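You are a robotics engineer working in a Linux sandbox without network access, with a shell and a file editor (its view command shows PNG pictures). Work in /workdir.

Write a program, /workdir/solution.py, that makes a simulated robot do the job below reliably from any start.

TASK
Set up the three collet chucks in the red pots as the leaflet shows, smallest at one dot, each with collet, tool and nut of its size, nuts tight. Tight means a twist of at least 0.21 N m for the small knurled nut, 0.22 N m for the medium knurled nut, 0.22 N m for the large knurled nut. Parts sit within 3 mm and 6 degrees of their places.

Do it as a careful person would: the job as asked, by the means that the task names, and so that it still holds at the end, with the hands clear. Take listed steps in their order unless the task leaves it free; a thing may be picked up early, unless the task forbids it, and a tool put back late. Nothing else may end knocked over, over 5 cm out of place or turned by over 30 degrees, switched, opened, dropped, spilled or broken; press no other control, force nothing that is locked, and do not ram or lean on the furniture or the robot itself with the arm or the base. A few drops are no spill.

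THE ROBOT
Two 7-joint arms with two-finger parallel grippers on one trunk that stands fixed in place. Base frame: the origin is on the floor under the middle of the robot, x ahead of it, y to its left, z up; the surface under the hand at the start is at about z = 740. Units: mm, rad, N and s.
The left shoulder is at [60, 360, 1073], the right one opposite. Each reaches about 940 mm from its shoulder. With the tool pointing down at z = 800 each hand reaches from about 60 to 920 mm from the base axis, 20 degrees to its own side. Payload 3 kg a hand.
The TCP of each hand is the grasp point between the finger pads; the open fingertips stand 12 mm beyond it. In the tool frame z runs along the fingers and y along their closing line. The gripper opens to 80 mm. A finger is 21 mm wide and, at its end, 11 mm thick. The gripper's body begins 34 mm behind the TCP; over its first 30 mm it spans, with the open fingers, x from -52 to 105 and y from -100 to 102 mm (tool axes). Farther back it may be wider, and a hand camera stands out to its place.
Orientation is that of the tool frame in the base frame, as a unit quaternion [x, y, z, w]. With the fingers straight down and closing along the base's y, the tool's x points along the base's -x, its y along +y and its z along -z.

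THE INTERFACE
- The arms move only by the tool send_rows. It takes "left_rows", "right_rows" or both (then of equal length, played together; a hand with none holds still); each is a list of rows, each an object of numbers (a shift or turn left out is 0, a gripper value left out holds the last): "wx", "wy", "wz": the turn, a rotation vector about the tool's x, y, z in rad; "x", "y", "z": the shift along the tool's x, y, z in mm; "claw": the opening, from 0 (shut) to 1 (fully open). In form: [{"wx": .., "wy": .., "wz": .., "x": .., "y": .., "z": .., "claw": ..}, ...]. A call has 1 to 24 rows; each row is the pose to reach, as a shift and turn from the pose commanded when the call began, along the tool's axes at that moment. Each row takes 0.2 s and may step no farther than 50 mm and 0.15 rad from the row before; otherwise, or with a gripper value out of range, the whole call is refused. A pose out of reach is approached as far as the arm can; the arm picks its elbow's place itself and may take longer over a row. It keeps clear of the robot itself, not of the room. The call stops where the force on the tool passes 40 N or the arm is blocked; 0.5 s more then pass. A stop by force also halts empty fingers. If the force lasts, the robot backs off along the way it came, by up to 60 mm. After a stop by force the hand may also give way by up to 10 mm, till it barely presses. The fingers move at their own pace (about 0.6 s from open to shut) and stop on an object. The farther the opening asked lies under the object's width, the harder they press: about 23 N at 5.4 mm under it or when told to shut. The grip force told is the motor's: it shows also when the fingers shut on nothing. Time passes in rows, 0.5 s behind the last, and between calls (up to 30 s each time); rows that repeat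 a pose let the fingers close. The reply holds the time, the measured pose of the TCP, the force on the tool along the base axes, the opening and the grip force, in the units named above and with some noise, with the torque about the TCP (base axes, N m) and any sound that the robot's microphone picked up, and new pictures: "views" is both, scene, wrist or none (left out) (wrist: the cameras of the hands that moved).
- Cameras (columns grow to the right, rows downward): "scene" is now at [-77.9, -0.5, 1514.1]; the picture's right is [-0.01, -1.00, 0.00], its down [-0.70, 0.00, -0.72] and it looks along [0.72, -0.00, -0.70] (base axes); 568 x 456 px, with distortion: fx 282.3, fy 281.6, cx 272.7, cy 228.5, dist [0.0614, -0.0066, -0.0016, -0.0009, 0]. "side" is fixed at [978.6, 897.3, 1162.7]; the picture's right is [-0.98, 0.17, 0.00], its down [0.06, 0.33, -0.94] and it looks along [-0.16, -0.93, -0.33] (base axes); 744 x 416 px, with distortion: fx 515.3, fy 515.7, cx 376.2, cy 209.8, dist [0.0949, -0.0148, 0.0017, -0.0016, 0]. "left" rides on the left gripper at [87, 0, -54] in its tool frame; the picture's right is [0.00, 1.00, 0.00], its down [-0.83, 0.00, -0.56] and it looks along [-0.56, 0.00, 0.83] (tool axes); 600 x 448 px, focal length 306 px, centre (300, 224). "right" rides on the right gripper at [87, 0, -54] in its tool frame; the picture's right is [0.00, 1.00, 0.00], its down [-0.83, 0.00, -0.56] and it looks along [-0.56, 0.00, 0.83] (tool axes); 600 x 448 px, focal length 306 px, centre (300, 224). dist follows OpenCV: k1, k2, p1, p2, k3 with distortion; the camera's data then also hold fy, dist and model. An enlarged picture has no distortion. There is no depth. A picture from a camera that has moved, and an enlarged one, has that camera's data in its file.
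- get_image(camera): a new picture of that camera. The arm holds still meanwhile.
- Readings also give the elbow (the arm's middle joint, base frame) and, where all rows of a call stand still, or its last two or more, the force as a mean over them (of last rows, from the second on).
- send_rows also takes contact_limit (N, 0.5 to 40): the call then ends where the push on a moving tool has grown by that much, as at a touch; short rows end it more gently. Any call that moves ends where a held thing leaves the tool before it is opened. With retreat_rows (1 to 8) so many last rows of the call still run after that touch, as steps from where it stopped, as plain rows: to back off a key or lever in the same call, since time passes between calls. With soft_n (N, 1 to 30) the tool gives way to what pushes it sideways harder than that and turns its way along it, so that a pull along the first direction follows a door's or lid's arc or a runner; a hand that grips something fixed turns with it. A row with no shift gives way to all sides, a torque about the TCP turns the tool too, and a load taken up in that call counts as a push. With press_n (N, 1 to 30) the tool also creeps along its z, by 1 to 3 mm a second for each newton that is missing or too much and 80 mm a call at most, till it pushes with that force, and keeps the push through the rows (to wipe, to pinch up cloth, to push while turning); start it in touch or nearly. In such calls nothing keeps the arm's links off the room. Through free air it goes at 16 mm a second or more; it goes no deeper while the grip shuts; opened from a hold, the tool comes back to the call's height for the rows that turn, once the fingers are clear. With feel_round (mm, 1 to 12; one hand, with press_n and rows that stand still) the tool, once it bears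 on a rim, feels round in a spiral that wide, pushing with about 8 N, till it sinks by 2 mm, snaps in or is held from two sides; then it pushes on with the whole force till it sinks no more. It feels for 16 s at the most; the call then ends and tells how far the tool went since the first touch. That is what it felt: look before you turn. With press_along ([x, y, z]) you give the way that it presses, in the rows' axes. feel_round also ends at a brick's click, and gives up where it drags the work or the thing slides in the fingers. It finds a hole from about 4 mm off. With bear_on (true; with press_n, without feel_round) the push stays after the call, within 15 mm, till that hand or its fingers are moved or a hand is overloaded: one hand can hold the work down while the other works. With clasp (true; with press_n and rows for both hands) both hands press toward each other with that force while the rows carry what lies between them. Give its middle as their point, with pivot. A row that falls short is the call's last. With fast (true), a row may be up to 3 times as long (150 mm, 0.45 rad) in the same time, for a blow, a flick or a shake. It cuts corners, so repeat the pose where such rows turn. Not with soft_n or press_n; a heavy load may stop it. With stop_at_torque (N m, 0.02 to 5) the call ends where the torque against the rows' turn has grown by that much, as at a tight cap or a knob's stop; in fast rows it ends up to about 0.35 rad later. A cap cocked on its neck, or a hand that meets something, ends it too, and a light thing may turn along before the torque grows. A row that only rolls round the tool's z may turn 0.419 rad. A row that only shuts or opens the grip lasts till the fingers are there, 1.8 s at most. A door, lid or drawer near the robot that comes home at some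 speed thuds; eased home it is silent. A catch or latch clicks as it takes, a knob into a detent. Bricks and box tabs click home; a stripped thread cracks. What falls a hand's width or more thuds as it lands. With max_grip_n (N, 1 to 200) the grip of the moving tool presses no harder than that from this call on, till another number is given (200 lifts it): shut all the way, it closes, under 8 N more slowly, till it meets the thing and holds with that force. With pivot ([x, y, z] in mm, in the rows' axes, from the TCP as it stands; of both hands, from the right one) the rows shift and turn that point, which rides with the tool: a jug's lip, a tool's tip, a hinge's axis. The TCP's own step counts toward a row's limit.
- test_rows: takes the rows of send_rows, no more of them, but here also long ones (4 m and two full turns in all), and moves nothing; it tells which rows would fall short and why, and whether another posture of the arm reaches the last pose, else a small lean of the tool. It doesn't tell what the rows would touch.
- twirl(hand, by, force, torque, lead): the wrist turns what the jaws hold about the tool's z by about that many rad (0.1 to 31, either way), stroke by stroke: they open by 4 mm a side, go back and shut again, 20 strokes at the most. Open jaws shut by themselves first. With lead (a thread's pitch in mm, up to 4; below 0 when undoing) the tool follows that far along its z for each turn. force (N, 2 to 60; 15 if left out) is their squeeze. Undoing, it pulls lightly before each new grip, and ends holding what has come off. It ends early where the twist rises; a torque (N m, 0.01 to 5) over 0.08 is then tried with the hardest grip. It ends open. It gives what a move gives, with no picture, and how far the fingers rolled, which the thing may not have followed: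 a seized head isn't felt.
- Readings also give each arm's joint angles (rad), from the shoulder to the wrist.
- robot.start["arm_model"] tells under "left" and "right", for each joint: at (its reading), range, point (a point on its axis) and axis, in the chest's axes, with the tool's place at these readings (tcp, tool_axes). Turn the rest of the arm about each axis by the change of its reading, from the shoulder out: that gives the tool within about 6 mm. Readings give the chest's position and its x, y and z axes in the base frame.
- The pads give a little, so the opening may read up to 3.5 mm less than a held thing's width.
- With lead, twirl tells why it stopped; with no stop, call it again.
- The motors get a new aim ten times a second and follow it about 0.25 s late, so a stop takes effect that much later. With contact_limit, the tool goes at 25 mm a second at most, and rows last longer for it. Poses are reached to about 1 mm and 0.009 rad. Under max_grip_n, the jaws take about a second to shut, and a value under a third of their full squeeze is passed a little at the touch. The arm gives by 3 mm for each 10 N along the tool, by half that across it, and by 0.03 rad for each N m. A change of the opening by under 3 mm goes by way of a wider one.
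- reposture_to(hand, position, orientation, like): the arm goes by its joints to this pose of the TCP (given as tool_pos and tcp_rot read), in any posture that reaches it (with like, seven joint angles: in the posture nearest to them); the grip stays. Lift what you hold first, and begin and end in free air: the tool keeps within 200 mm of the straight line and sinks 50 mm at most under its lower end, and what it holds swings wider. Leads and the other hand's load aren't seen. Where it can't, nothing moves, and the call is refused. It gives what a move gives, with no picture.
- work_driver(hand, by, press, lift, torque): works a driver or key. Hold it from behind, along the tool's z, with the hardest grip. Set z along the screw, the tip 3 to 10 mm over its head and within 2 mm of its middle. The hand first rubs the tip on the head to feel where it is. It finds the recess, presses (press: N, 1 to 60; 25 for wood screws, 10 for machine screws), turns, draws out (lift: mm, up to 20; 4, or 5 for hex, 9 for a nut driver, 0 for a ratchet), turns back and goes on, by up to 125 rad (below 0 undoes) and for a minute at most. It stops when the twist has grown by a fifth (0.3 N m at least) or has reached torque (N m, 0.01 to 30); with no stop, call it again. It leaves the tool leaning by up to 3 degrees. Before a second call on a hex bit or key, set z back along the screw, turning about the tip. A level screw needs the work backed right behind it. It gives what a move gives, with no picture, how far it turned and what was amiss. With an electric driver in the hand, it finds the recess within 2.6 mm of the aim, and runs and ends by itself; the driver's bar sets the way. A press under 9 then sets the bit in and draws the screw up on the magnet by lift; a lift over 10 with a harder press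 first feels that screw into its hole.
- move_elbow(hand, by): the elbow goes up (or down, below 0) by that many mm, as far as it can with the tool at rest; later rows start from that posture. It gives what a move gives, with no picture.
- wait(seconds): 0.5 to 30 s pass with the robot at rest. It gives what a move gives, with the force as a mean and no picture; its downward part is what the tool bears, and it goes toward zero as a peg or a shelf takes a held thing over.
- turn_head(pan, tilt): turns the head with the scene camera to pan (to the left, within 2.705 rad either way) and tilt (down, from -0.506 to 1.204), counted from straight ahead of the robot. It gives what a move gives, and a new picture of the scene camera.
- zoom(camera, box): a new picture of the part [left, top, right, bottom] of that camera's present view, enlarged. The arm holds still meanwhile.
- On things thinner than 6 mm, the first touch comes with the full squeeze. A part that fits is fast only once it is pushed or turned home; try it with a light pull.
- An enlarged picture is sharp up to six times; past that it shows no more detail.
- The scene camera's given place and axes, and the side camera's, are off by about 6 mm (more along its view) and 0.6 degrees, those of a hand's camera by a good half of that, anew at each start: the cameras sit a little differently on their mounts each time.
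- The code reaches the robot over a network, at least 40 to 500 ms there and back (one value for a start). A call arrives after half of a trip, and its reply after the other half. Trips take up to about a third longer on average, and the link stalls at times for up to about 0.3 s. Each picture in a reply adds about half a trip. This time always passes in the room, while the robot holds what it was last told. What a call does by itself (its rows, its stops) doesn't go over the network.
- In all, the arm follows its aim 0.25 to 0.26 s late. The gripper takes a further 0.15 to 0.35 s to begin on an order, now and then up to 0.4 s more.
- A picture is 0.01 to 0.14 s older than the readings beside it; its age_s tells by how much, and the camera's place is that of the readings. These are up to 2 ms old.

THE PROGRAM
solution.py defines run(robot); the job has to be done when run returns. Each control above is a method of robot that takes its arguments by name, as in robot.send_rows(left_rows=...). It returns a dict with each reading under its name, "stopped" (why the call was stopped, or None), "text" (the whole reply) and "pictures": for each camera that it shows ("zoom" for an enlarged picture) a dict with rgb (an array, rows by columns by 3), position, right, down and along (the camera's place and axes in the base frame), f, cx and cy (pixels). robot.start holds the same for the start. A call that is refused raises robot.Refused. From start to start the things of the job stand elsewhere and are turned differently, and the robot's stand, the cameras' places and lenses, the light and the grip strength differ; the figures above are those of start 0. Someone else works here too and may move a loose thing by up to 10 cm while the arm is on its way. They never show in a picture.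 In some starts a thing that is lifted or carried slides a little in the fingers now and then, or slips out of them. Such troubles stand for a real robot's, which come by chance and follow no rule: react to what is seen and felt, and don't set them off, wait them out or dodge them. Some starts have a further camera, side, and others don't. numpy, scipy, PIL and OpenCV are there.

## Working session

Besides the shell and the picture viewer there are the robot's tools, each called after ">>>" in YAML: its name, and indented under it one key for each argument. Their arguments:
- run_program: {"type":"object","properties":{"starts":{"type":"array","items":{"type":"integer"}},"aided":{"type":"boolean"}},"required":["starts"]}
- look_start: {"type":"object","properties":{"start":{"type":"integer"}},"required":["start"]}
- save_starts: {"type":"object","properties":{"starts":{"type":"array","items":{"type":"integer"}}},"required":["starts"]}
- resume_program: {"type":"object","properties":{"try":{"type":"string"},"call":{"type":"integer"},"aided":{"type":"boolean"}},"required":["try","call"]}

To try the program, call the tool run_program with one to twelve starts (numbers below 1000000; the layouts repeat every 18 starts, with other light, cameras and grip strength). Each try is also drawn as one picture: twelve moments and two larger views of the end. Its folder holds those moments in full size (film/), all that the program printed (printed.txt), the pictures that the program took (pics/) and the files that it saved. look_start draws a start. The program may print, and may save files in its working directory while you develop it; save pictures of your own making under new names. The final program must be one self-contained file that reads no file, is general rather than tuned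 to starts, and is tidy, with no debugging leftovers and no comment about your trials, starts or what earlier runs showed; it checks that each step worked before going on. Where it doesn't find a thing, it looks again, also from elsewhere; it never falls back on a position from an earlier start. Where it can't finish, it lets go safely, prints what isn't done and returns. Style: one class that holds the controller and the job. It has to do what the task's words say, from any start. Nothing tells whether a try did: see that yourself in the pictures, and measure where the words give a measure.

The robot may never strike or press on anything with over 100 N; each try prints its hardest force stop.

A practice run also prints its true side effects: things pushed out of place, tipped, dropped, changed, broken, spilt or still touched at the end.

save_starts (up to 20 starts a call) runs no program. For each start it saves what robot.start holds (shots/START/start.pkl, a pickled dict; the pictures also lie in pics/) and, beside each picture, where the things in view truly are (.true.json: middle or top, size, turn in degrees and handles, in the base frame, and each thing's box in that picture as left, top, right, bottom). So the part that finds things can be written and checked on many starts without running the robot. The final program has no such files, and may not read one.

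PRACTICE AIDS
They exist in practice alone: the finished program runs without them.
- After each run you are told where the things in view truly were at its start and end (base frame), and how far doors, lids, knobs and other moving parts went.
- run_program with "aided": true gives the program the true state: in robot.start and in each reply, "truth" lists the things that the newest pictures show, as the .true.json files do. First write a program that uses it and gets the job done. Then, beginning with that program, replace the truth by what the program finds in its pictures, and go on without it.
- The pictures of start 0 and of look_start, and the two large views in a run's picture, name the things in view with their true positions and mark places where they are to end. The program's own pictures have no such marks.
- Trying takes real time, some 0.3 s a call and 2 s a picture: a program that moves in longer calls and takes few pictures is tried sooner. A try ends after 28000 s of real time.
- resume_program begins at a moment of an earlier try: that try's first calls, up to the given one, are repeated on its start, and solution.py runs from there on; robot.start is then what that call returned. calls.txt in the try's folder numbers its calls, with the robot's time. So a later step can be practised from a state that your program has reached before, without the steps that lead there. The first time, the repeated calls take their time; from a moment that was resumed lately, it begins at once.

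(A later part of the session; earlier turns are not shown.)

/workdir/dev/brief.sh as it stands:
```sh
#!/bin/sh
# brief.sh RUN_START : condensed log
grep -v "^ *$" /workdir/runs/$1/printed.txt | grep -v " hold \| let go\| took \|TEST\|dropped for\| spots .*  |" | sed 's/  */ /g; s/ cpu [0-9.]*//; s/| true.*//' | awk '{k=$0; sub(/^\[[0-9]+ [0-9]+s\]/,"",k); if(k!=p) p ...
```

```bash
cd /workdir && cat src/g_job.py
```

```text
    # ---------------------------------------------------------------- handling

    def pinch(self, move):
        """Grips a part after a last look from just above it, notes its pose in the hand and gives the gap."""
        part, hand = move.part, move.hand
        part.failed.append(move)
        self.chart(part)
        lift = max(-self.headroom(hand, move.take[None], 80., ROOMY)[0], 40.)
        self.travel(hand, move.take + RISE * lift, gap=80)
        shot = self.shoot(hand, self.middle(part), part.shape.length * .55 + 22)
        seen = self.polish(shot[1:2], part.shape, part.pose, 4 * np.eye(6)[:2], (4., 2.))
        seen = self.polish(shot[2:], part.shape, seen, 4 * np.eye(6)[:2], (1.6, 1.))
        shift = (seen.foot - part.pose.foot) / 2
        if seen.match < .6 * part.pose.match or np.linalg.norm(shift) > 1:
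            shift = 0 * shift
            if move.open and all(np.linalg.norm(other.take[:3] - move.take[:3]) > 20 for other in part.failed[-2:-1]):
                raise Trouble(f'the {part.name} may have been moved')
        stance = move.take + np.r_[shift, 0, 0, 0]
        self.go(hand, stance + RISE * lift, gap=move.open)
        self.trim(hand, stance + RISE * lift, 1.)
        if self.follow(hand, stance + RISE * 3, step=5., contact_limit=6):
            raise Trouble(f'the hand met something beside the {part.name}')
        if self.follow(hand, stance, contact_limit=4) and self.tool(hand)[0][2] > stance[2] + 2.5:
            self.follow(hand, stance, contact_limit=4)
        if self.tool(hand)[0][2] > stance[2] + 2.5:
            raise Trouble(f'the hand did not get down to the {part.name}')
        if move.sidle.any():
            self.follow(hand, self.stance(hand) + np.r_[move.sidle, 0, 0, 0], step=1. if move.open else 4.,
                        contact_limit=3 if move.open else 6)
        gap = self.grip(hand, 0)
        place, axes = self.tool(hand)
        hold = Record(foot=(part.pose.foot + shift - place) @ axes, axis=part.pose.axis @ axes)
        self.carrying = Record(move=move, back=stance, hold=hold)
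        self.chart(part, (False, False, False))
        return gap

    def take(self, move):
        """Grips a part across its axis, which the pads bring square between them."""
        part, (height, width, *_), gap = move.part, move.grip, self.pinch(move)
        hold = self.carrying.hold
        pads, hold.axis = (hold.foot + hold.axis * height) * (1, 0, 1), unit(hold.axis * (1, 0, 1))
        hold.foot = pads - hold.axis * height
        if part.kind == 'chuck' and height > FLANGE[1]:
            self.check_size(part, gap)
        if not width - 4.2 < gap < width + 1.5:
            raise Trouble(f'the fingers closed to {gap} mm on the {part.name}')

    def check_size(self, part, gap):
        """Exchanges two chucks in the records if the width of the nose in the fingers is that of the other."""
        for size, radius in enumerate(NOSE_RADIUS):
            other = self.parts['chuck', size]
            if other is not part and not other.done and abs(gap + .2 - 2 * radius) < .8:
                part.pose, other.pose, other.doubtful = other.pose, part.pose, True
                raise Trouble(f'the {part.name} is really the {other.name}')

    def load(self):
        """Points of the part in the hand, in the tool's frame."""
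        return placed(self.carrying.move.part.shape.cloud[::12], self.carrying.hold)

    def swings(self, move, hold):
        """The angles by which a part may have swung between the pads: far only where a chuck's weight pulls it."""
        part, play = move.part, 0 if move.part.kind == 'tool' else 8
        levers = [np.cross(attitude(stance[3:])[2], hold.axis * (CHUCK_BALANCE - move.grip[0]))[1]
                  for stance in (move.take, self.stance(move.hand)) if part.kind == 'chuck'] or [0]
        return np.radians(np.arange(-64 if min(levers) < -8 else -play, (64 if max(levers) > 8 else play) + 1, 2))

    def fit_hold(self, shot, part, pose, pads, closing, swings):
        """The best pose for a part that may have slid down between the pads or swung about their closing line."""
        tried, freedom, aside = [], np.zeros((4, 6)), unit(np.cross(closing, UP))
        shifts = np.array([UP * z + aside * x for z in np.arange(-14, 3.1) for x in np.arange(-4, 4.1)])
        for angle in swings:
            swing = turn(closing * angle)
            swung = Record(foot=pads + swing @ (pose.foot - pads), axis=swing @ pose.axis)
            found, total = self.support(shot[1:2], lambda view: self.outline(view, part.shape, swung), shifts)
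            merit = found / total - np.linalg.norm(shifts * (.006, .006, .002), axis=1) - .06 * abs(angle)
            tried.append(Record(foot=swung.foot + shifts[merit.argmax()], axis=swung.axis, merit=merit.max()))
        freedom[:3, :3], freedom[3, 3:] = (UP, closing * .5, aside * .5), closing * .02 * (len(swings) > 1)
        fits = [pose] + sorted(tried, key=lambda pose: -pose.merit)[:3]
        for view in shot[1:]:
            fits = [self.polish([view], part.shape, fit, freedom, (1.6, 1.)) for fit in fits]
        return max(fits, key=lambda fit: fit.match + .02 * (fit is fits[0]))

    def check_hold(self):
        """Looks at the part in the hand; if it has slid, notes its new pose there and says so."""
        move, hold = self.carrying.move, self.carrying.hold
        part, hand, (place, axes) = move.part, move.hand, self.tool(move.hand)
        if self.state[f'{hand}_finger_gap'] < move.grip[1] - 5:
            raise Trouble(f'the {part.name} has left the fingers')
        pose = Record(foot=place + axes @ hold.foot, axis=axes @ hold.axis)
        shot = self.shoot(hand, pose.foot + pose.axis * part.shape.length / 2, part.shape.length * .45 + 16)
        pads = pose.foot + pose.axis * move.grip[0]
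        seen = self.fit_hold(shot, part, pose, pads, axes[:, 1], self.swings(move, hold))
        if seen.match < .8 * SEEN:
            raise Trouble(f'the {part.name} sits askew in the fingers')
        slid = np.linalg.norm(seen.foot - pose.foot) > 2.2 or np.linalg.norm(seen.axis - pose.axis) > .035
        if slid:
            self.carrying.hold = Record(foot=(seen.foot - place) @ axes, axis=seen.axis @ axes)
        return slid

    def slant(self):
        return np.arctan2(self.carrying.hold.axis[0], -self.carrying.hold.axis[2])

    def aim(self):
        """The stance that brings the part in the hand to its target, the yaw as planned."""
        move = self.carrying.move
        yaw, axis = move.put[3], move.target.axis
        angles = yaw, wrap(self.slant() + np.arctan2(axis @ heading(yaw), axis[2])), 0
        return np.r_[move.target.foot - attitude(angles) @ self.carrying.hold.foot, angles]

    def hover(self, height):
        """Brings the part in the hand over its target, until a look shows that it has not slid on the way."""
        for _ in range(3):
            if not self.check_hold():
                break
            self.go(self.carrying.move.hand, self.aim() + RISE * height, step=15.)
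        return self.aim()

    def lower(self, hand, stance, limit):
        """Lowers a held part until it bears, slowly at the last; gives how far above the stance that was."""
        near = self.tool(hand)[0][2] < stance[2] + 4
        if near or not self.follow(hand, stance + RISE * 3, step=5., contact_limit=limit):
            self.follow(hand, stance - RISE * 1.5, step=1.5, contact_limit=limit)
        return self.tool(hand)[0][2] - stance[2]

    def insert(self, part, hand):
        """Lowers a held part into its seat from just above, feeling for the way in if it meets a rim."""
        depth, limit = ENTRY[part.kind](part.size), 8 if part.kind == 'chuck' else 4
        for _ in range(3):
            stance = self.hover(depth + 20)
            self.go(hand, stance + RISE * (depth + 11))
            self.trim(hand, stance + RISE * (depth + 11))
            short = self.lower(hand, stance, limit)
            if short > DROP_IN[part.kind] and part.kind != 'chuck':
                self.call('send_rows', **{f'{hand}_rows': [{'z': 0.}] * 3}, press_n=6, feel_round=4,
                          press_along=list(-self.tool(hand)[1][2]))
                short = self.lower(hand, np.r_[self.stance(hand)[:2], stance[2:]], limit)
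            if short < DROP_IN[part.kind]:
                return
            self.go(hand, np.r_[self.stance(hand)[:2], stance[2] + depth + 20, stance[3:]], step=10.)
        raise Trouble(f'the {part.name} did not go in')

    def carry(self, move):
        """Takes the part in the hand to its target, or to another if it has swung; gives the move as it was made."""
        part, hand = move.part, move.hand
        self.go(hand, self.stance(hand) + RISE * (90 if part.kind == 'chuck' else 30), step=10.)
        if part.kind == 'chuck' and self.check_hold():
            slant = 5 * round(np.degrees(self.slant()) / 5)
            if slant != move.key[2]:
                move = self.plan(part, {(*move.key[:2], slant, None): [(0, self.stance(hand), move.open)]})
                if not move:
                    raise Trouble(f'the {part.name} has swung too far')
                self.carrying.move = move
        if self.at_pot(part, move.target):
            self.travel(hand, self.aim() + RISE * (ENTRY[part.kind](part.size) + 20), self.load())
            self.insert(part, hand)
        else:
            self.travel(hand, self.aim() + RISE * 40, self.load())
            stance = self.hover(40)
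            self.lower(hand, stance + RISE * max(move.put[2] - stance[2], 0), 4)
        return move

    def handle(self, part):
        """Makes one move with a part and looks where it has come to."""
        move = self.plan(part) if len(part.failed) % 4 < 3 else None
        if not move:
            return self.dislodge(part)
        hand = move.hand
        self.take(move)
        if (part.kind == 'chuck' and self.at_pot(part) and self.at_pot(part, move.target)
                and abs(move.put[4] - move.take[4]) < .02):
            self.go(hand, self.stance(hand) + RISE * 3)
            self.go(hand, np.r_[self.aim()[:2], self.tool(hand)[0][2], self.aim()[3:]])
            self.lower(hand, self.aim(), 8)
        else:
            move = self.carry(move)
        return self.let_go(move)

    def dislodge(self, part):
        """Moves a part that cannot be gripped well where it is to a free place on the table."""
        move = self.plan_escape(part)
        gap = self.pinch(move)
        if not move.open:
            part.pose.foot, self.carrying = part.pose.foot + self.tool(move.hand)[0] - move.take[:3], None
            self.go(move.hand, self.stance(move.hand) + RISE * 45, step=15.)
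            return self.look_again(part)
        if gap < 2:
            raise Trouble(f'the fingers missed the {part.name}')
        lift = RISE * (30 + part.shape.length * (part.kind == 'chuck'))
        self.go(move.hand, move.take + RISE, move.take + lift, step=6.)
        self.travel(move.hand, move.put + lift, self.load())
        self.lower(move.hand, move.put + RISE * 1.5, 4)
        self.let_go(move)

    def let_go(self, move):
        part, hand = move.part, move.hand
        part.pose, part.failed = Record(foot=move.target.foot, axis=move.target.axis), []
        self.grip(hand, move.release)
        self.carrying = None
        self.go(hand, self.stance(hand) + RISE * 45, step=15.)
        self.look_again(part)

    def rise_of(self, part):
        """How far a part in its pot stands above its seat; None if it is elsewhere or awry."""
        if part.pose and part.pose.axis[2] > np.cos(np.radians(5)):
            top, seat = part.pose.foot + part.pose.axis * part.shape.length, self.seat(part)
            if np.linalg.norm(top[:2] - seat.foot[:2]) < 2.5:
                return top[2] - TABLE - SEAT_TOP[part.kind]
        return None

    def twirl(self, hand, angle):
        """Runs a nut down by an angle or until it resists."""
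        for by in np.full(2, angle / 2) if angle > 14 else [angle]:
            if self.call('twirl', hand=hand, by=float(by), lead=THREAD_PITCH, torque=TWIST_AIMED)['stopped']:
                break

    def wring(self, hand, start, gap):
        """Tightens a nut by slow strokes with the hardest grip; gives the twist that it is known to have taken.

        Fingers too weak for the twist aimed for slip round the nut, but draw it tighter with each stroke.
        """
        def takes(twist):
            self.go(hand, start)
            self.grip(hand, 0)
            rows = [{'wz': float(angle)} for angle in np.cumsum([.03] * 8 + [.11] * 16)]
            stopped = self.call('send_rows', **{f'{hand}_rows': rows}, stop_at_torque=twist)['stopped']
            self.grip(hand, gap)
            return bool(stopped)

        if not any(map(takes, [TWIST_SEATED] * 3)):
            return 0
        if list(itertools.islice(filter(takes, [TWIST_AIMED] * WRING_STROKES), WRING_STOPS)):
            return TWIST_AIMED
        return next(filter(takes, [TWIST_TIGHT] * 4), TWIST_SEATED)

    def tighten(self, part):
        """Screws down a nut that sits on its thread; it is done if it bears and is seen to have come down."""
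        self.chart(part, (False, True, True))
        way, gap = np.clip(self.rise_of(part) + NUT_TRAVEL, 0, NUT_TRAVEL), part.grips[0][1] + 14
        centre = np.r_[self.seat(part).foot[:2], TABLE + SEAT_TOP['nut'] - NUT_TRAVEL + 6]
        hand = min(HANDS, key=lambda hand: np.linalg.norm(centre - SHOULDER * (1, HANDS[hand], 1)))
        down = np.r_[centre, self.bearing(hand, centre) + HANDS[hand] * np.mean(ROLL_RANGE) + 1, 0, 0]
        start = down + RISE * way * .75
        self.travel(hand, start + RISE * 45, gap=gap)
        self.trim(hand, start + RISE * 45, 1.)
        if self.follow(hand, start, step=5., contact_limit=5):
            raise Trouble(f'the hand met something over the {part.name}')
        if part.jammed:
            self.call('twirl', hand=hand, by=-4, lead=-THREAD_PITCH)
            self.grip(hand, gap)
        self.trim(hand, start)
        self.twirl(hand, 2 * np.pi * way / THREAD_PITCH + 1.5)
        twist = self.wring(hand, down, gap)
        self.go(hand, self.stance(hand) + RISE * 45, step=15.)
        self.look_again(part)
        rise = self.rise_of(part)
        part.done = twist > 0 and rise is not None and abs(rise + NUT_TRAVEL) < 1.5
        part.jammed = twist > 0 and not part.done
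        if not part.done:
            raise Trouble(f'the {part.name} is not tight')
        print(f'The {part.name} took a twist of {twist} N m.' if twist >= TWIST_TIGHT else
              f'The {part.name} is as tight as the fingers can turn it; they slip before its twist can be read.')

    def advance(self, part):
        """Takes the next step with a part whose pose is known."""
        rise = self.rise_of(part)
        if part.kind == 'nut' and rise is not None and rise < 2.5:
            self.tighten(part)
        elif not self.seated(part):
            self.handle(part)
        part.done = part.done or self.seated(part)

    def seated(self, part):
        rise = self.rise_of(part)
        return part.kind != 'nut' and rise is not None and abs(rise) < 2

    def recover(self):
        """Gets the hands clear after a step went wrong, putting back what is held."""
        if self.carrying:
            part, hand, back = self.carrying.move.part, self.carrying.move.hand, self.carrying.back
            if self.state[f'{hand}_finger_gap'] > 2:
                self.chart(part, (False, False, False))
                if np.linalg.norm(self.stance(hand) - back) > 3:
                    self.follow(hand, *self.route(hand, self.stance(hand), back + RISE * 60, self.load()))
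                    self.lower(hand, back, 4)
                self.grip(hand, self.state[f'{hand}_finger_gap'] + 10)
            self.carrying = None
        for hand in HANDS:
            if self.tool(hand)[0][2] < TABLE + 200:
                self.follow(hand, self.stance(hand) + RISE * 60, step=15.)

    def set_up(self, kind):
        """Works on the three parts of a kind in turn until each is seen in its place."""
        parts = [part for part in self.parts.values() if part.kind == kind]
        while todo := [part for part in parts if not part.done and part.tries < MOST_TRIES]:
            part = min(todo, key=lambda part: (bool(part.pose) and not part.doubtful, part.setbacks // 3))
            try:
                if not part.pose:
                    self.search(part)
                    part.tries += 0 if part.pose else SEARCH_TRIES
                elif part.doubtful:
                    self.look_again(part)
                else:
                    self.advance(part)
                    part.tries += .4
            except FAULTS as trouble:
                print(f'{trouble}; trying again')
                part.tries, part.setbacks, part.doubtful = part.tries + 1, part.setbacks + (not self.carrying), True
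                self.recover()
        if not all(part.done for part in parts):
            raise Trouble(f'not every {kind} could be set up')

    def run(self):
        try:
            self.get_bearings()
            for kind in KINDS:
                self.set_up(kind)
        except FAULTS as trouble:
            print(f'Giving up: {trouble}')
        try:
            self.recover()
            self.chart()
            for hand in HANDS:
                self.park(hand)
        except FAULTS as trouble:
            print(f'Could not park: {trouble}')
        missing = [part.name for part in self.parts.values() if not part.done]
        print('Not done: ' + ', '.join(missing) if missing else 'All three chucks are set up.')


def run(robot):
    Fitter(robot).run()
```

```bash
cd /workdir && sh dev/brief.sh 038_start6 150 | sed -n '1,200p' | awk 'f||/tool/{f=1; print}' | head -120
```

```text
[408 603s] spots tool (660,-281)134 (660,-225)108 (660,-337)104 (570,89)0 
[421 626s] insp tool [ 660. -281. 778.] 2:0.50/16
[432 641s] insp tool [ 660. -225. 778.] 1:0.47/27
[442 654s] insp tool [ 660. -337. 778.] 0:0.49/13
[442 654s] = large tool [ 660. -280. 781.] t0 m0.50 E[-0.1 -0.4 0. ] tt0
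[442 654s] = medium tool [ 660. -224. 780.] t0 m0.47 E[ 0.2 -0.2 0. ] tt0
[442 654s] = small tool [ 660. -336. 778.] t0 m0.49 E[-0. -0.4 0. ] tt0
[443 654s] PLAN small tool right (0, -5, None) [ 660.22 -336.55 796.24 2.62 -0.09 -0. ] [570.79 89.4 889.24 2.62 -0.09 -0. ] 24 24 cost 0.5
[453 672s] DROP at [571.3 88.5 939.5 2.62 -0.09 0. ]
[466 691s] insp tool [ 660. -336. 778.]
[466 691s] spots tool (570,89)0 
[477 707s] insp tool [570. 89. 871.]
[531 790s] spots tool (750,149)0 (635,209)0 (660,-337)-40 (570,89)0 (570,-0)0 (570,-90)0 
[546 818s] insp tool [750. 149. 773.] 0:0.62/59 2:0.31/15
[546 818s] = small tool [750. 153. 745.] t90 m0.62 E[0.2 0. 0.5] tt90
[546 818s] NOPLAN small tool
[547 818s] ESCAPE small tool left [732.18 155.11 753.31 -0.12 -0.05 0. ] [18.62 -2.16 0. ] [ 440.58 -218.07 753.31 -0.12 -0.05 0. ] 72 cost 5.9
[575 878s] = small tool [ 466. -221. 744.] t90 m0.40 E[-8.1 1. -0.1] tt90
[576 878s] PLAN small tool left (0, -45, None) [ 448.67 -218.99 756.71 -3.26 0.79 0. ] [572.76 90.14 888.3 -2.88 -0.79 0. ] 24 24 cost 5.6
the small tool may have been moved; trying again
[592 902s] = small tool [ 476. -222. 744.] t92 m0.53 E[ 1.6 -0.3 -0.3] tt90
[593 902s] PLAN small tool left (1, 90, None) [ 475.49 -222.3 753.1 -0.11 -0.03 0. ] [ 440. -218. 752.8 -0. -0. 0. ] 24 24 cost 12.2
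[621 946s] = small tool [ 438. -219. 745.] t88 m0.62 E[-0.8 -0.5 0.6] tt90
[622 946s] PLAN small tool left (0, -40, None) [ 420.81 -218.58 756.64 -3.14 0.83 -0. ] [572.63 89.54 888.49 -3.14 -0.7 0. ] 24 24 cost 5.0
[632 966s] DROP at [582.9 88.7 938. -3.15 -0.69 -0. ]
[645 984s] insp tool [ 438. -219. 745.]
[645 984s] spots tool (570,89)0 
[656 1000s] insp tool [570. 89. 871.]
[710 1083s] spots tool (943,-82)0 (983,182)0 (982,73)0 (1018,-146)0 (660,-337)-40 (570,89)0 (570,-0)0 (570,-90)0 
there is no place to look from; looking at the next place
[722 1101s] insp tool [ 660. -337. 778.]
[732 1116s] insp tool [570. 89. 871.]
[743 1130s] insp tool [570. -0. 871.]
[754 1144s] insp tool [570. -90. 871.]
[754 1144s] spots tool (570,89)0 
[764 1156s] insp tool [570. 89. 871.]
[821 1243s] spots tool (941,-85)0 (984,182)0 (982,73)0 (1016,-138)0 (660,-337)-42 (570,89)0 (570,-0)0 (570,-90)0 
there is no place to look from; looking at the next place
[832 1261s] insp tool [ 660. -337. 778.]
[842 1274s] insp tool [570. 89. 871.]
[853 1288s] insp tool [570. -0. 871.]
[864 1303s] insp tool [570. -90. 871.]
[864 1303s] spots tool (570,89)0 
[874 1315s] insp tool [570. 89. 871.]
[930 1398s] spots tool (942,-84)0 (979,209)0 (986,121)0 (983,74)0 (660,-337)-42 (570,89)0 (570,-0)0 (570,-90)0 
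there is no place to look from; looking at the next place
[941 1416s] insp tool [ 660. -337. 778.]
[952 1432s] insp tool [570. 89. 871.]
[962 1444s] insp tool [570. -0. 871.]
[974 1460s] insp tool [570. -90. 871.]
[974 1460s] spots tool (570,89)0 
[984 1470s] insp tool [570. 89. 871.]
[1036 1548s] spots tool (942,-84)0 (972,217)0 (987,121)0 (983,73)0 (660,-337)-39 (570,89)0 (570,-0)0 (570,-90)0 
there is no place to look from; looking at the next place
[1048 1567s] insp tool [ 660. -337. 778.]
[1059 1583s] insp tool [570. 89. 871.]
[1069 1596s] insp tool [570. -0. 871.]
[1079 1608s] insp tool [570. -90. 871.]
[1080 1608s] PLAN medium tool right (0, 0, None) [ 660.23 -224.2 800.25 1.57 -0. 0. ] [570.06 -0.49 889.25 1.57 -0. 0. ] 26 26 cost 0.5
[1091 1627s] DROP at [ 615.3 -113.2 916. 1.57 0.01 -0. ]
[1105 1646s] insp tool [ 660. -224. 780.]
[1105 1646s] spots tool (570,-0)0 
[1116 1663s] insp tool [570. -0. 867.]
[1171 1747s] spots tool (937,-96)0 (982,183)0 (983,73)0 (1014,-142)0 (660,-337)-41 (660,-225)-62 (570,-0)0 (570,-90)0 (570,89)0 
there is no place to look from; looking at the next place
[1182 1766s] insp tool [ 660. -337. 778.]
[1193 1781s] insp tool [ 660. -225. 778.]
[1203 1794s] insp tool [570. -0. 867.]
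[1213 1804s] insp tool [570. -90. 867.]
[1225 1821s] insp tool [570. 89. 867.]
[1225 1821s] spots tool (570,-0)0 
[1235 1834s] insp tool [570. -0. 867.]
[1290 1918s] spots tool (939,-95)0 (979,209)0 (987,122)0 (983,73)0 (660,-337)-41 (660,-225)-60 (570,-0)0 (570,-90)0 (570,89)0 
there is no place to look from; looking at the next place
[1301 1935s] insp tool [ 660. -337. 778.]
[1312 1950s] insp tool [ 660. -225. 778.]
[1322 1963s] insp tool [570. -0. 867.]
[1333 1978s] insp tool [570. -90. 867.]
[1344 1993s] insp tool [570. 89. 867.]
[1344 1993s] spots tool (570,-0)0 
[1354 2007s] insp tool [570. -0. 867.]
[1411 2094s] spots tool (942,-83)0 (984,180)0 (986,73)0 (1018,-144)0 (660,-337)-42 (660,-225)-65 (570,-0)0 (570,-90)0 (570,89)0 
there is no place to look from; looking at the next place
[1422 2112s] insp tool [ 660. -337. 778.]
[1433 2126s] insp tool [ 660. -225. 778.]
[1445 2144s] insp tool [570. -0. 867.]
[1455 2156s] insp tool [570. -90. 867.]
[1466 2172s] insp tool [570. 89. 867.]
[1466 2172s] spots tool (570,-0)0 
[1477 2187s] insp tool [570. -0. 867.]
[1533 2272s] spots tool (941,-85)0 (984,183)0 (983,73)0 (1017,-140)0 (660,-337)-40 (660,-225)-63 (570,-0)0 (570,-90)0 (570,89)0 
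there is no place to look from; looking at the next place
[1544 2292s] insp tool [ 660. -337. 778.]
[1554 2303s] insp tool [ 660. -225. 778.]
[1565 2317s] insp tool [570. -0. 867.]
[1575 2330s] insp tool [570. -90. 867.]
[1587 2347s] insp tool [570. 89. 867.]
[1587 2347s] spots tool (570,-0)0 
[1598 2361s] insp tool [570. -0. 867.]
[1654 2446s] spots tool (939,-93)0 (984,182)0 (984,73)0 (1013,-137)0 (660,-337)-41 (660,-225)-61 (570,-0)0 (570,-90)0 (570,89)0 
there is no place to look from; looking at the next place
[1666 2465s] insp tool [ 660. -337. 778.]
[1676 2477s] insp tool [ 660. -225. 778.]
[1687 2493s] insp tool [570. -0. 867.]
[1697 2504s] insp tool [570. -90. 867.]
[1707 2516s] insp tool [570. 89. 867.]
[1708 2516s] PLAN large tool right (0, 5, None) [ 660.15 -280.36 802.24 0.26 0.09 0. ] [569.95 -90.19 889.24 0.26 0.09 0. ] 28 28 cost 0.4
[1718 2535s] DROP at [568.7 -90.2 943.8 0.27 0.08 0. ]
[1730 2552s] insp tool [ 660. -280. 781.]
[1730 2552s] spots tool (570,-90)0 
[1740 2561s] insp tool [570. -90. 865.]
[1797 2650s] spots tool (938,-95)0 (980,209)0 (986,120)0 (632,-195)0 (660,-337)-54 (660,-281)-53 (660,-225)-67 (570,-90)0 (570,89)0 (570,-0)0 
there is no place to look from; looking at the next place
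[1809 2669s] insp tool [ 632. -195. 773.] 0:0.36/23 2:0.55/52
[1819 2683s] insp tool [ 660. -337. 778.]
[1830 2697s] insp tool [ 660. -281. 778.]
[1841 2712s] insp tool [ 660. -225. 778.]
[1851 2724s] insp tool [570. -90. 865.]
[1861 2738s] insp tool [570. 89. 865.]
[1875 2759s] insp tool [570. -0. 865.]
```

```bash
cd /workdir && sh dev/brief.sh 038_start14 150 | awk 'f||/tool/{f=1; print}' | head -120
```

```text
[364 523s] spots tool (660,-330)112 (660,-274)96 (660,-386)84 (570,40)0 
[375 538s] insp tool [ 660. -330. 778.] 2:0.56/18
[386 552s] insp tool [ 660. -274. 778.] 1:0.40/20
[397 567s] insp tool [ 660. -386. 778.] 0:0.51/13
[397 567s] = large tool [ 660. -330. 781.] t0 m0.56 E[-0.1 -0.1 0. ] tt0
[397 567s] = medium tool [ 660. -274. 780.] t0 m0.40 E[-0.3 -0.4 0. ] tt0
[397 567s] = small tool [ 660. -386. 778.] t0 m0.51 E[-0. -0.1 0. ] tt0
[398 567s] PLAN small tool right (0, 0, None) [ 659.96 -386.12 796.25 0.79 -0. 0. ] [570.59 39.95 889.25 0.79 -0. 0. ] 24 24 cost 0.5
[408 583s] DROP at [ 628.7 -237.5 883.7 0.79 -0. 0. ]
[421 600s] insp tool [ 660. -386. 778.]
[421 600s] spots tool (570,40)0 
[432 616s] insp tool [570. 40. 871.]
[485 701s] spots tool (600,-351)0 (614,162)0 (660,-386)-29 (570,40)0 (570,-50)0 (570,-140)0 
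[497 720s] insp tool [ 600. -351. 773.] 0:0.55/46 2:0.37/22
[497 720s] = small tool [ 602. -354. 744.] t90 m0.55 E[-0. 0.1 -0.1] tt90
[498 720s] PLAN small tool right (0, 90, None) [ 616.68 -356.72 752.8 3.3 -0. 0. ] [427.01 -2.5 752.8 -0.52 -0. 0. ] 24 24 cost 18.4
[528 776s] = small tool [439. -10. 745.] t89 m0.69 E[-0. 0. 0.5] tt90
[529 776s] PLAN small tool right (0, -50, None) [424.24 -1.47 756.73 2.62 0.67 0. ] [572.35 38.19 888.09 2.36 -0.87 0. ] 24 24 cost 5.1
[539 793s] DROP at [483.3 11.8 850.8 2.52 0.1 0. ]
[552 810s] insp tool [439. -10. 745.]
[552 810s] spots tool (570,40)0 
[563 825s] insp tool [570. 40. 871.]
[619 910s] spots tool (505,-12)0 (660,-386)-34 (570,40)0 (570,-50)0 (570,-140)0 
[629 925s] insp tool [505. -12. 773.] 0:0.61/45 2:0.37/19
[629 925s] = small tool [501. -10. 745.] t90 m0.61 E[-0.2 0.2 0.9] tt90
[630 925s] PLAN small tool right (0, -45, None) [487.51 1.29 756.71 2.45 0.78 0. ] [572.22 38.33 888.3 2.36 -0.79 0. ] 24 24 cost 7.8
[663 979s] = small tool [570. 40. 871.] t0 m0.41 E[-0. 0.7 0. ] tt0
[664 979s] PLAN medium tool right (0, 5, None) [ 659.92 -274.36 800.24 0.26 0.09 0. ] [570.87 -49.71 889.24 0.26 0.09 0. ] 26 26 cost 0.4
[674 997s] DROP at [582.5 -83.3 939.3 0.26 0.09 -0. ]
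[687 1015s] insp tool [ 660. -274. 780.]
[687 1015s] spots tool (570,-50)0 
[698 1030s] insp tool [570. -50. 869.]
[754 1115s] spots tool (607,-140)0 (660,-386)-30 (660,-274)-47 (570,-50)0 (570,-140)0 (570,40)0 
[764 1131s] insp tool [ 607. -140. 785.] 1:0.51/41 2:0.36/14
[764 1131s] = medium tool [ 608. -143. 785.] t0 m0.51 E[-0.3 0.2 0. ] tt0
[764 1131s] NOPLAN medium tool
[765 1131s] ESCAPE medium tool right [ 608.79 -143.13 828.18 2.88 -0.35 0. ] [ 0. -0. -0.] [ 441.08 -202.29 818.18 2.88 -0.35 0. ] 16 cost 1.0
[792 1183s] insp tool [ 440. -202. 775.]
[792 1183s] spots tool (570,-50)0 
[803 1199s] insp tool [570. -50. 869.]
[811 1214s] SHORT left [ 427.25 87.75 1064.04 0.1 0.16 0. ] [ 1.45 -5.25 -0.84 -0.01 0. 0.01] [-0.169, -0.239, 0.737, 2.26, 0.271, 1.21, 0.522]
[828 1240s] SHORT left [ 736.88 314.45 1051.56 -2.9 0.33 0. ] [-4.18 -0.15 -0.06 0. -0. -0. ] [-0.623, 0.347, 0.775, 1.861, -0.51, 0.77, -2.487]
[860 1285s] spots tool (660,-386)-30 (660,-274)-47 (570,-50)0 (570,-140)0 (570,40)0 
[872 1303s] insp tool [ 660. -386. 780.]
[883 1318s] insp tool [ 660. -274. 780.]
[894 1332s] insp tool [570. -50. 869.]
[905 1346s] insp tool [ 570. -140. 869.]
[905 1346s] spots tool (570,-50)0 
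[916 1360s] insp tool [570. -50. 869.]
[971 1444s] spots tool (660,-386)-31 (660,-274)-47 (570,-50)0 (570,-140)0 (570,40)0 
[982 1460s] insp tool [ 660. -386. 780.]
[993 1475s] insp tool [ 660. -274. 780.]
[1003 1488s] insp tool [570. -50. 869.]
[1014 1502s] insp tool [ 570. -140. 869.]
[1014 1502s] spots tool (570,-50)0 
[1024 1512s] insp tool [570. -50. 869.]
[1079 1597s] spots tool (660,-386)-31 (660,-274)-44 (570,-50)0 (570,-140)0 (570,40)0 
[1090 1615s] insp tool [ 660. -386. 780.]
[1101 1630s] insp tool [ 660. -274. 780.]
[1112 1646s] insp tool [570. -50. 869.]
[1123 1660s] insp tool [ 570. -140. 869.]
[1123 1660s] spots tool (570,-50)0 
[1134 1674s] insp tool [570. -50. 869.]
[1193 1768s] spots tool (660,-386)-30 (660,-274)-46 (570,-50)0 (570,-140)0 (570,40)0 
[1204 1786s] insp tool [ 660. -386. 780.]
[1215 1800s] insp tool [ 660. -274. 780.]
[1226 1816s] insp tool [570. -50. 869.]
[1237 1831s] insp tool [ 570. -140. 869.]
[1237 1831s] spots tool (570,-50)0 
[1248 1845s] insp tool [570. -50. 869.]
[1304 1930s] spots tool (660,-386)-29 (660,-274)-47 (570,-50)0 (570,-140)0 (570,40)0 
[1316 1948s] insp tool [ 660. -386. 780.]
[1327 1963s] insp tool [ 660. -274. 780.]
[1337 1973s] insp tool [570. -50. 869.]
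[1348 1988s] insp tool [ 570. -140. 869.]
[1349 1988s] PLAN large tool right (0, 5, None) [ 660.16 -330.06 802.24 0.26 0.09 0. ] [ 569.91 -139.46 889.24 0.26 0.09 0. ] 28 28 cost 0.5
[1360 2006s] DROP at [ 569.4 -140.2 941. 0.26 0.08 -0.01]
[1372 2022s] insp tool [ 660. -330. 781.]
[1372 2022s] spots tool (570,-140)0 
[1383 2036s] insp tool [ 570. -140. 867.]
[1438 2120s] spots tool (572,-173)0 (660,-386)-53 (660,-330)-53 (660,-274)-55 (570,-140)0 (570,40)0 (570,-50)0 
[1448 2134s] insp tool [ 572. -173. 785.] 2:0.54/50
[1459 2152s] insp tool [ 660. -386. 780.]
[1470 2166s] insp tool [ 660. -330. 780.]
[1481 2181s] insp tool [ 660. -274. 780.]
[1492 2197s] insp tool [ 570. -140. 867.]
[1503 2211s] insp tool [570. -50. 867.]
[1503 2211s] = large tool [ 572. -177. 756.] t90 m0.54 E[-0.4 0.3 -0.1] tt90
[1503 2211s] NOPLAN large tool
[1506 2234s] ESCAPE large tool left [ 543.01 -187.25 766.52 -2.79 0.55 0. ] [-0. -0. -0.] [ 411.37 -212.52 756.52 -2.79 0.55 0. ] 18 cost 1.8
[1536 2283s] = large tool [ 438. -203. 755.] t108 m0.39 E[-0.2 0.2 0.3] tt107
[1537 2283s] PLAN large tool left (0, 110, None) [ 421.8 -208.64 753.18 0.35 0.04 0. ] [ 422.96 -202. 753.3 -0. 0.05 0. ] 28 28 cost 10.4
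[1565 2328s] = large tool [ 441. -209. 746.] t90 m0.54 E[-0.2 -0.1 -0.5] tt90
[1566 2328s] PLAN large tool left (0, 70, None) [ 421.72 -207.94 755.63 -0.06 -0.34 0. ] [ 566.99 -141.06 887.11 -2.62 1.22 0. ] 28 28 cost 6.0
[1578 2352s] DROP at [ 466.6 -186.7 856.4 -0.88 0.16 -0. ]
[1592 2371s] insp tool [ 441. -209. 746.]
[1592 2371s] spots tool (570,-140)0 
[1603 2388s] insp tool [ 570. -140. 867.]
[1656 2468s] spots tool (449,-152)0 (660,-386)-53 (660,-330)-53 (660,-274)-57 (570,-140)0 (570,40)0 (570,-50)0 
[1667 2485s] insp tool [ 449. -152. 775.] 2:0.34/31
[1679 2503s] insp tool [ 660. -386. 780.]
[1690 2518s] insp tool [ 660. -330. 780.]
[1701 2532s] insp tool [ 660. -274. 780.]
[1712 2546s] insp tool [ 570. -140. 867.]
[1723 2560s] insp tool [570. -50. 867.]
[1723 2560s] = large tool [ 446. -144. 753.] t103 m0.34 E[-0.9 1. 1. ] tt103
[1724 2560s] PLAN large tool right (0, -50, None) [ 438.52 -125.32 761.93 1.94 0.93 0.14] [ 570.28 -141.94 888.09 1.83 -0.87 0. ] 24 28 cost 7.8
[1743 2601s] send_rows stopped in row 3 (right hand): it sank and bears again, or is held from two sides; the commanded pos [572.4, -154.4, 885.2] [0.
[1757 2620s] = large tool [ 570. -140. 868.] t0 m0.41 E[-0.2 -0.4 0. ] tt0
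[1757 2620s] FAILED medium tool [454.0, -158.0, 745.0] 90
Not done: small nut, medium nut, large nut
END 474 MB 1760 2627.2 +++++++++---
```

```bash
cd /workdir && cat dev/lib.py; ls runs/038_start14 | grep survey; ls runs/038_start6 | grep survey; ls dev
```

```text
import sys,glob,gzip,pickle,time,types,numpy as np,cv2
sys.path.insert(0,'/workdir'); sys.path.insert(0,'/workdir/dev')
import sol
from sol import *
np.set_printoptions(linewidth=200,suppress=True,precision=2)
NAMES={'chuck':['small collet chuck','medium collet chuck','large collet chuck'],'collet':[s+' gold collet' for s in SIZES],'tool':['black twist drill','silver edge finder','grey spot drill'],'nut':[s+' knurled nut' for s in SIZES]}
def ld(f): return pickle.load(gzip.open(f))
def new():
    return Fitter(types.SimpleNamespace(start={}))
def calib(run):
    d=ld(glob.glob(f'/workdir/runs/{run}/d*_calib.pkl.gz')[0]); F=new()
    F.mount,F.mount_weight=d['mount'],d['weight']
    for k in ('pots','holes','row','ground','bench','leaflet'): setattr(F,k,d[k])
    F.chart()
    return F,[F.view(*v) for v in d['views']],d
def stages(F,h,p,gap,spot):
    depth=(spot-np.array(p['position']))@np.array(p['along'])
    return [F.view(h,p,gap,max(p['f']/depth/q,1)) for q in (.8,1.6,3.4)]
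def crop(F,view,shape,pose,half=None,size=320,edges=False,pts=None):
    c=pose.foot+pose.axis*shape.length/2; eye,ax=view.eye,view.axes
    half=half or shape.length*.5+shape.radius*.7
    h=view.f*half/((c-eye)@ax[:,2]); u=F.project(view,c); k=size/(2*h)
    M=np.array([[k,0,size/2-k*u[0]],[0,k,size/2-k*u[1]]])
    src=view.rgb[...,::-1] if not edges else cv2.cvtColor((np.hypot(view.edges[...,0],view.edges[...,1])*255).clip(0,255).astype(np.uint8),cv2.COLOR_GRAY2BGR)
    im=cv2.warpAffine(np.ascontiguousarray(src),M,(size,size),flags=cv2.INTER_CUBIC)
    if not edges: im=(255*(im/255.)**.7).astype(np.uint8)
    if pts is not False:
        P=F.outline(view,shape,pose)[0] if pts is None else pts
        for q in F.project(view,P)*k+M[:,2]: cv2.circle(im,(int(q[0]*8),int(q[1]*8)),7,(0,255,0) if not edges else (0,0,255),-1,cv2.LINE_AA,3)
    return im
def sheet(ims,cols,f='/workdir/tmp/a.png'):
    ims=list(ims)
    while len(ims)%cols: ims.append(0*ims[0])
    cv2.imwrite(f,np.vstack([np.hstack(ims[i:i+cols]) for i in range(0,len(ims),cols)]))
def ringmap(F,items,rs,zs,shape=None):
    """items: (view,pose). mean edge support of circles (r,z): far half and near half"""
    out=np.zeros((2,len(zs),len(rs))); cnt=np.zeros(2)
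    for v,pose in items:
        s=v.eye-pose.foot; t=unit(s-(s@pose.axis)*pose.axis); n=np.cross(pose.axis,t)
        for half,angs in enumerate((np.radians(np.linspace(80,280,30)),np.radians(np.linspace(-80,80,24)))):
            rad=np.cos(angs)[:,None]*t+np.sin(angs)[:,None]*n; tan=np.cross(pose.axis,rad)
            P=pose.foot+zs[:,None,None,None]*pose.axis+rs[None,:,None,None]*rad
            u=F.project(v,P); d=unit(F.project(v,P+.1*tan)-u); f=F.sample(v.edges,u.reshape(len(zs),-1,2)).reshape(*u.shape[:3],3)
            out[half]+=(f[...,0]*(d[...,1]**2-d[...,0]**2)-f[...,1]*2*d[...,0]*d[...,1]).mean(2); cnt[half]+=1
    return out/cnt[:,None,None]
def ringpeaks(M,rs,zs,least=.2):
    for nm,m in zip(('far','near'),M):
        m=m.astype(np.float32); i,j=np.nonzero((m>=cv2.dilate(m,np.ones((13,7))))&(m>least)); o=np.argsort(-zs[i])
        print('  ',nm,' '.join(f'({rs[b]:.1f},{zs[a]:.1f}){m[a,b]*100:.0f}' for a,b in zip(i[o],j[o])))
def cases(pattern):
    for run in sorted(glob.glob('/workdir/runs/'+pattern)):
        c=ld(glob.glob(run+'/d*_calib.pkl.gz')[0])
        for f in sorted(glob.glob(run+'/d*_insp.pkl.gz')):
            d=ld(f); F=new(); F.mount=d['mount']
            for k in ('ground','bench','leaflet'): setattr(F,k,c[k])
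            for k in ('pots','holes','row'): setattr(F,k,d[k])
            for k,p in d['poses'].items(): F.parts[k].pose=p
            d['name']=f[14:-12]; yield F,d
def getstages(F,d): return list(zip(*[stages(F,*s,d['spot']) for s in d['shots']]))
import os
def recal(run):
    F,V,d=calib(run); F.refine_mounts(V); F.read_dots(V[12:]); pickle.dump((F.mount,F.pots,F.row),open(f'/workdir/tmp/m_{run}.pkl','wb')); return F
_cases=cases
def cases(pattern):
    for F,d in _cases(pattern):
        f=f'/workdir/tmp/m_{d["name"].split("/")[0]}.pkl'
        if os.path.exists(f): F.mount,F.pots,F.row=pickle.load(open(f,'rb'))
        yield F,d
def holds(pattern):
    for run in sorted(glob.glob('/workdir/runs/'+pattern)):
        for f in sorted(glob.glob(run+'/d*_hold.pkl.gz')):
            d=ld(f); F=new(); F.mount=d['mount']; F.heights=d['heights'].astype(np.float32); d['name']=f[14:-12]
            part=F.parts[d['key']]; p=d['fits'][0]
            yield F,d,part,stages(F,*d['shots'][0],p.foot+p.axis*part.shape.length/2)
def scene(run,n=-1):
    """Fitter restored from the n-th insp dump (or the last one at/before call n if n>40)."""
    c=ld(glob.glob(f'/workdir/runs/{run}/d*_calib.pkl.gz')[0]); fs=sorted(glob.glob(f'/workdir/runs/{run}/d*_insp.pkl.gz'))
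    f=[f for f in fs if int(f.split('/d')[-1][:4])<=n][-1] if n>40 else fs[n]
    d=ld(f); F=new(); F.mount=d['mount']; F.state=d['state']
    for k in ('ground','bench','leaflet'): setattr(F,k,c[k])
    for k in ('pots','holes','row'): setattr(F,k,d[k])
    for k,p in d['poses'].items(): F.parts[k].pose=p; F.parts[k].first=d['firsts'][k]; F.parts[k].done=d['done'][k]
    F.spots=[Record(**dict(s,shape=F.parts[s['kind'],1].shape)) for s in d['spotlist']]
    F.reachable=lambda *a:True; F.chart(); return F,d
def hmap(F,c,half=160,k=1.5):
    x,y=np.meshgrid(np.arange(-half,half,1/k),np.arange(-half,half,1/k))
    h=F.layers[0][F.cells(np.dstack([c[0]-y,c[1]-x]))]
    return cv2.applyColorMap((np.sqrt(h/270)*255).clip(0,255).astype(np.uint8),cv2.COLORMAP_TURBO)
def scatter(x,y,c=None,name='',w=380,h=300):
    im=np.full((h,w,3),255,np.uint8); x0,x1,y0,y1=x.min(),x.max(),y.min(),y.max()
    for i in range(len(x)): cv2.circle(im,(int(30+(x[i]-x0)/(x1-x0)*(w-40)),int(h-20-(y[i]-y0)/(y1-y0)*(h-40))),1,(255,0,0) if c is None or c[i]>0 else (0,0,255),-1)
    cv2.putText(im,f'{name} x {x0:.2f}..{x1:.2f} y {y0:.2f}..{y1:.2f}',(4,12),0,.4,(0,0,0)); 
    if y0<0<y1: yy=int(h-20+y0/(y1-y0)*(h-40)); cv2.line(im,(0,yy),(w,yy),(0,160,0))
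    return im
_tc={}
def table_colour(run):
    if run not in _tc:
        d=ld(glob.glob(f'/workdir/runs/{run}/d*_calib.pkl.gz')[0]); F=new()
        for k in (0,6): F.view(*d['views'][k])
        _tc[run]=F.table_colour
    return dict(_tc[run])
_cases2,_holds=cases,holds
def cases(pattern):
    for F,d in _cases2(pattern):
        F.table_colour=table_colour(d['name'].split('/')[0]); yield F,d
def holds(pattern):
    for run in sorted(glob.glob('/workdir/runs/'+pattern)):
        for f in sorted(glob.glob(run+'/d*_hold.pkl.gz')):
            d=ld(f); F=new(); F.mount=d['mount']; F.heights=d['heights'].astype(np.float32); d['name']=f[14:-12]
            part=F.parts[d['key']]; p=d['fits'][0]; F.table_colour=table_colour(run.split('/')[-1])
            yield F,d,part,stages(F,*d['shots'][0],p.foot+p.axis*part.shape.length/2)
d0485_survey.pkl.gz
d0619_survey.pkl.gz
d0754_survey.pkl.gz
d0860_survey.pkl.gz
d0971_survey.pkl.gz
d1079_survey.pkl.gz
d1193_survey.pkl.gz
d1304_survey.pkl.gz
d1438_survey.pkl.gz
d1656_survey.pkl.gz
d0531_survey.pkl.gz
d0710_survey.pkl.gz
d0821_survey.pkl.gz
d0930_survey.pkl.gz
d1036_survey.pkl.gz
d1171_survey.pkl.gz
d1290_survey.pkl.gz
d1411_survey.pkl.gz
d1533_survey.pkl.gz
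d1654_survey.pkl.gz
d1797_survey.pkl.gz
d2027_survey.pkl.gz
ba.py
base.py
brief.sh
col.py
data.py
draw.py
e1.py
e10.py
e11.py
e12.py
e13.py
e14.py
e2.py
e20.py
e21.py
e22.py
e3.py
e4.py
e5.py
e6.py
e7.py
e8.py
e9.py
ed.py
fake.py
fk.py
floor.py
lib.py
lint.py
mem.py
mont.py
odd.sh
p1.py
p2.py
p3.py
p4.py
pre.py
rect.py
reg.py
rep.py
show.sh
slips.py
strokes.py
t1.py
t2.py
t3.py
t4.py
t5.py
t6.py
t7.py
u1.py
u10.py
u11.py
u12.py
u13.py
u14.py
u15.py
u16.py
u2.py
u3.py
u4.py
u5.py
u6.py
u7.py
u8.py
u9.py
v1.py
v10.py
v2.py
v3.py
v4.py
v5.py
v6.py
v7.py
v8.py
v9.py
w1.py
w2.py
w3.py
w4.py
w5.py
w6.py
w7.py
x1.py
x2.py
x3.py
x4.py
y1.py
y2.py
y2.sh
y3.py
y4.py
y5.py
y6.py
y7.py
y8.py
y9.py
z1.py
z2.py
z3.py
z4.py
z5.py
z6.py
z6o.py
z7.py
```

```bash
cd /workdir && grep -l "survey.pkl" dev/*.py; cat $(grep -l "survey.pkl" dev/*.py | tail -1); ls runs | wc -l; ls runs/*/d*_survey.pkl.gz | wc -l; df -h /workdir | tail -1
```

```text
152
243
/dev/vda        252G   12G   70G  15% /
```

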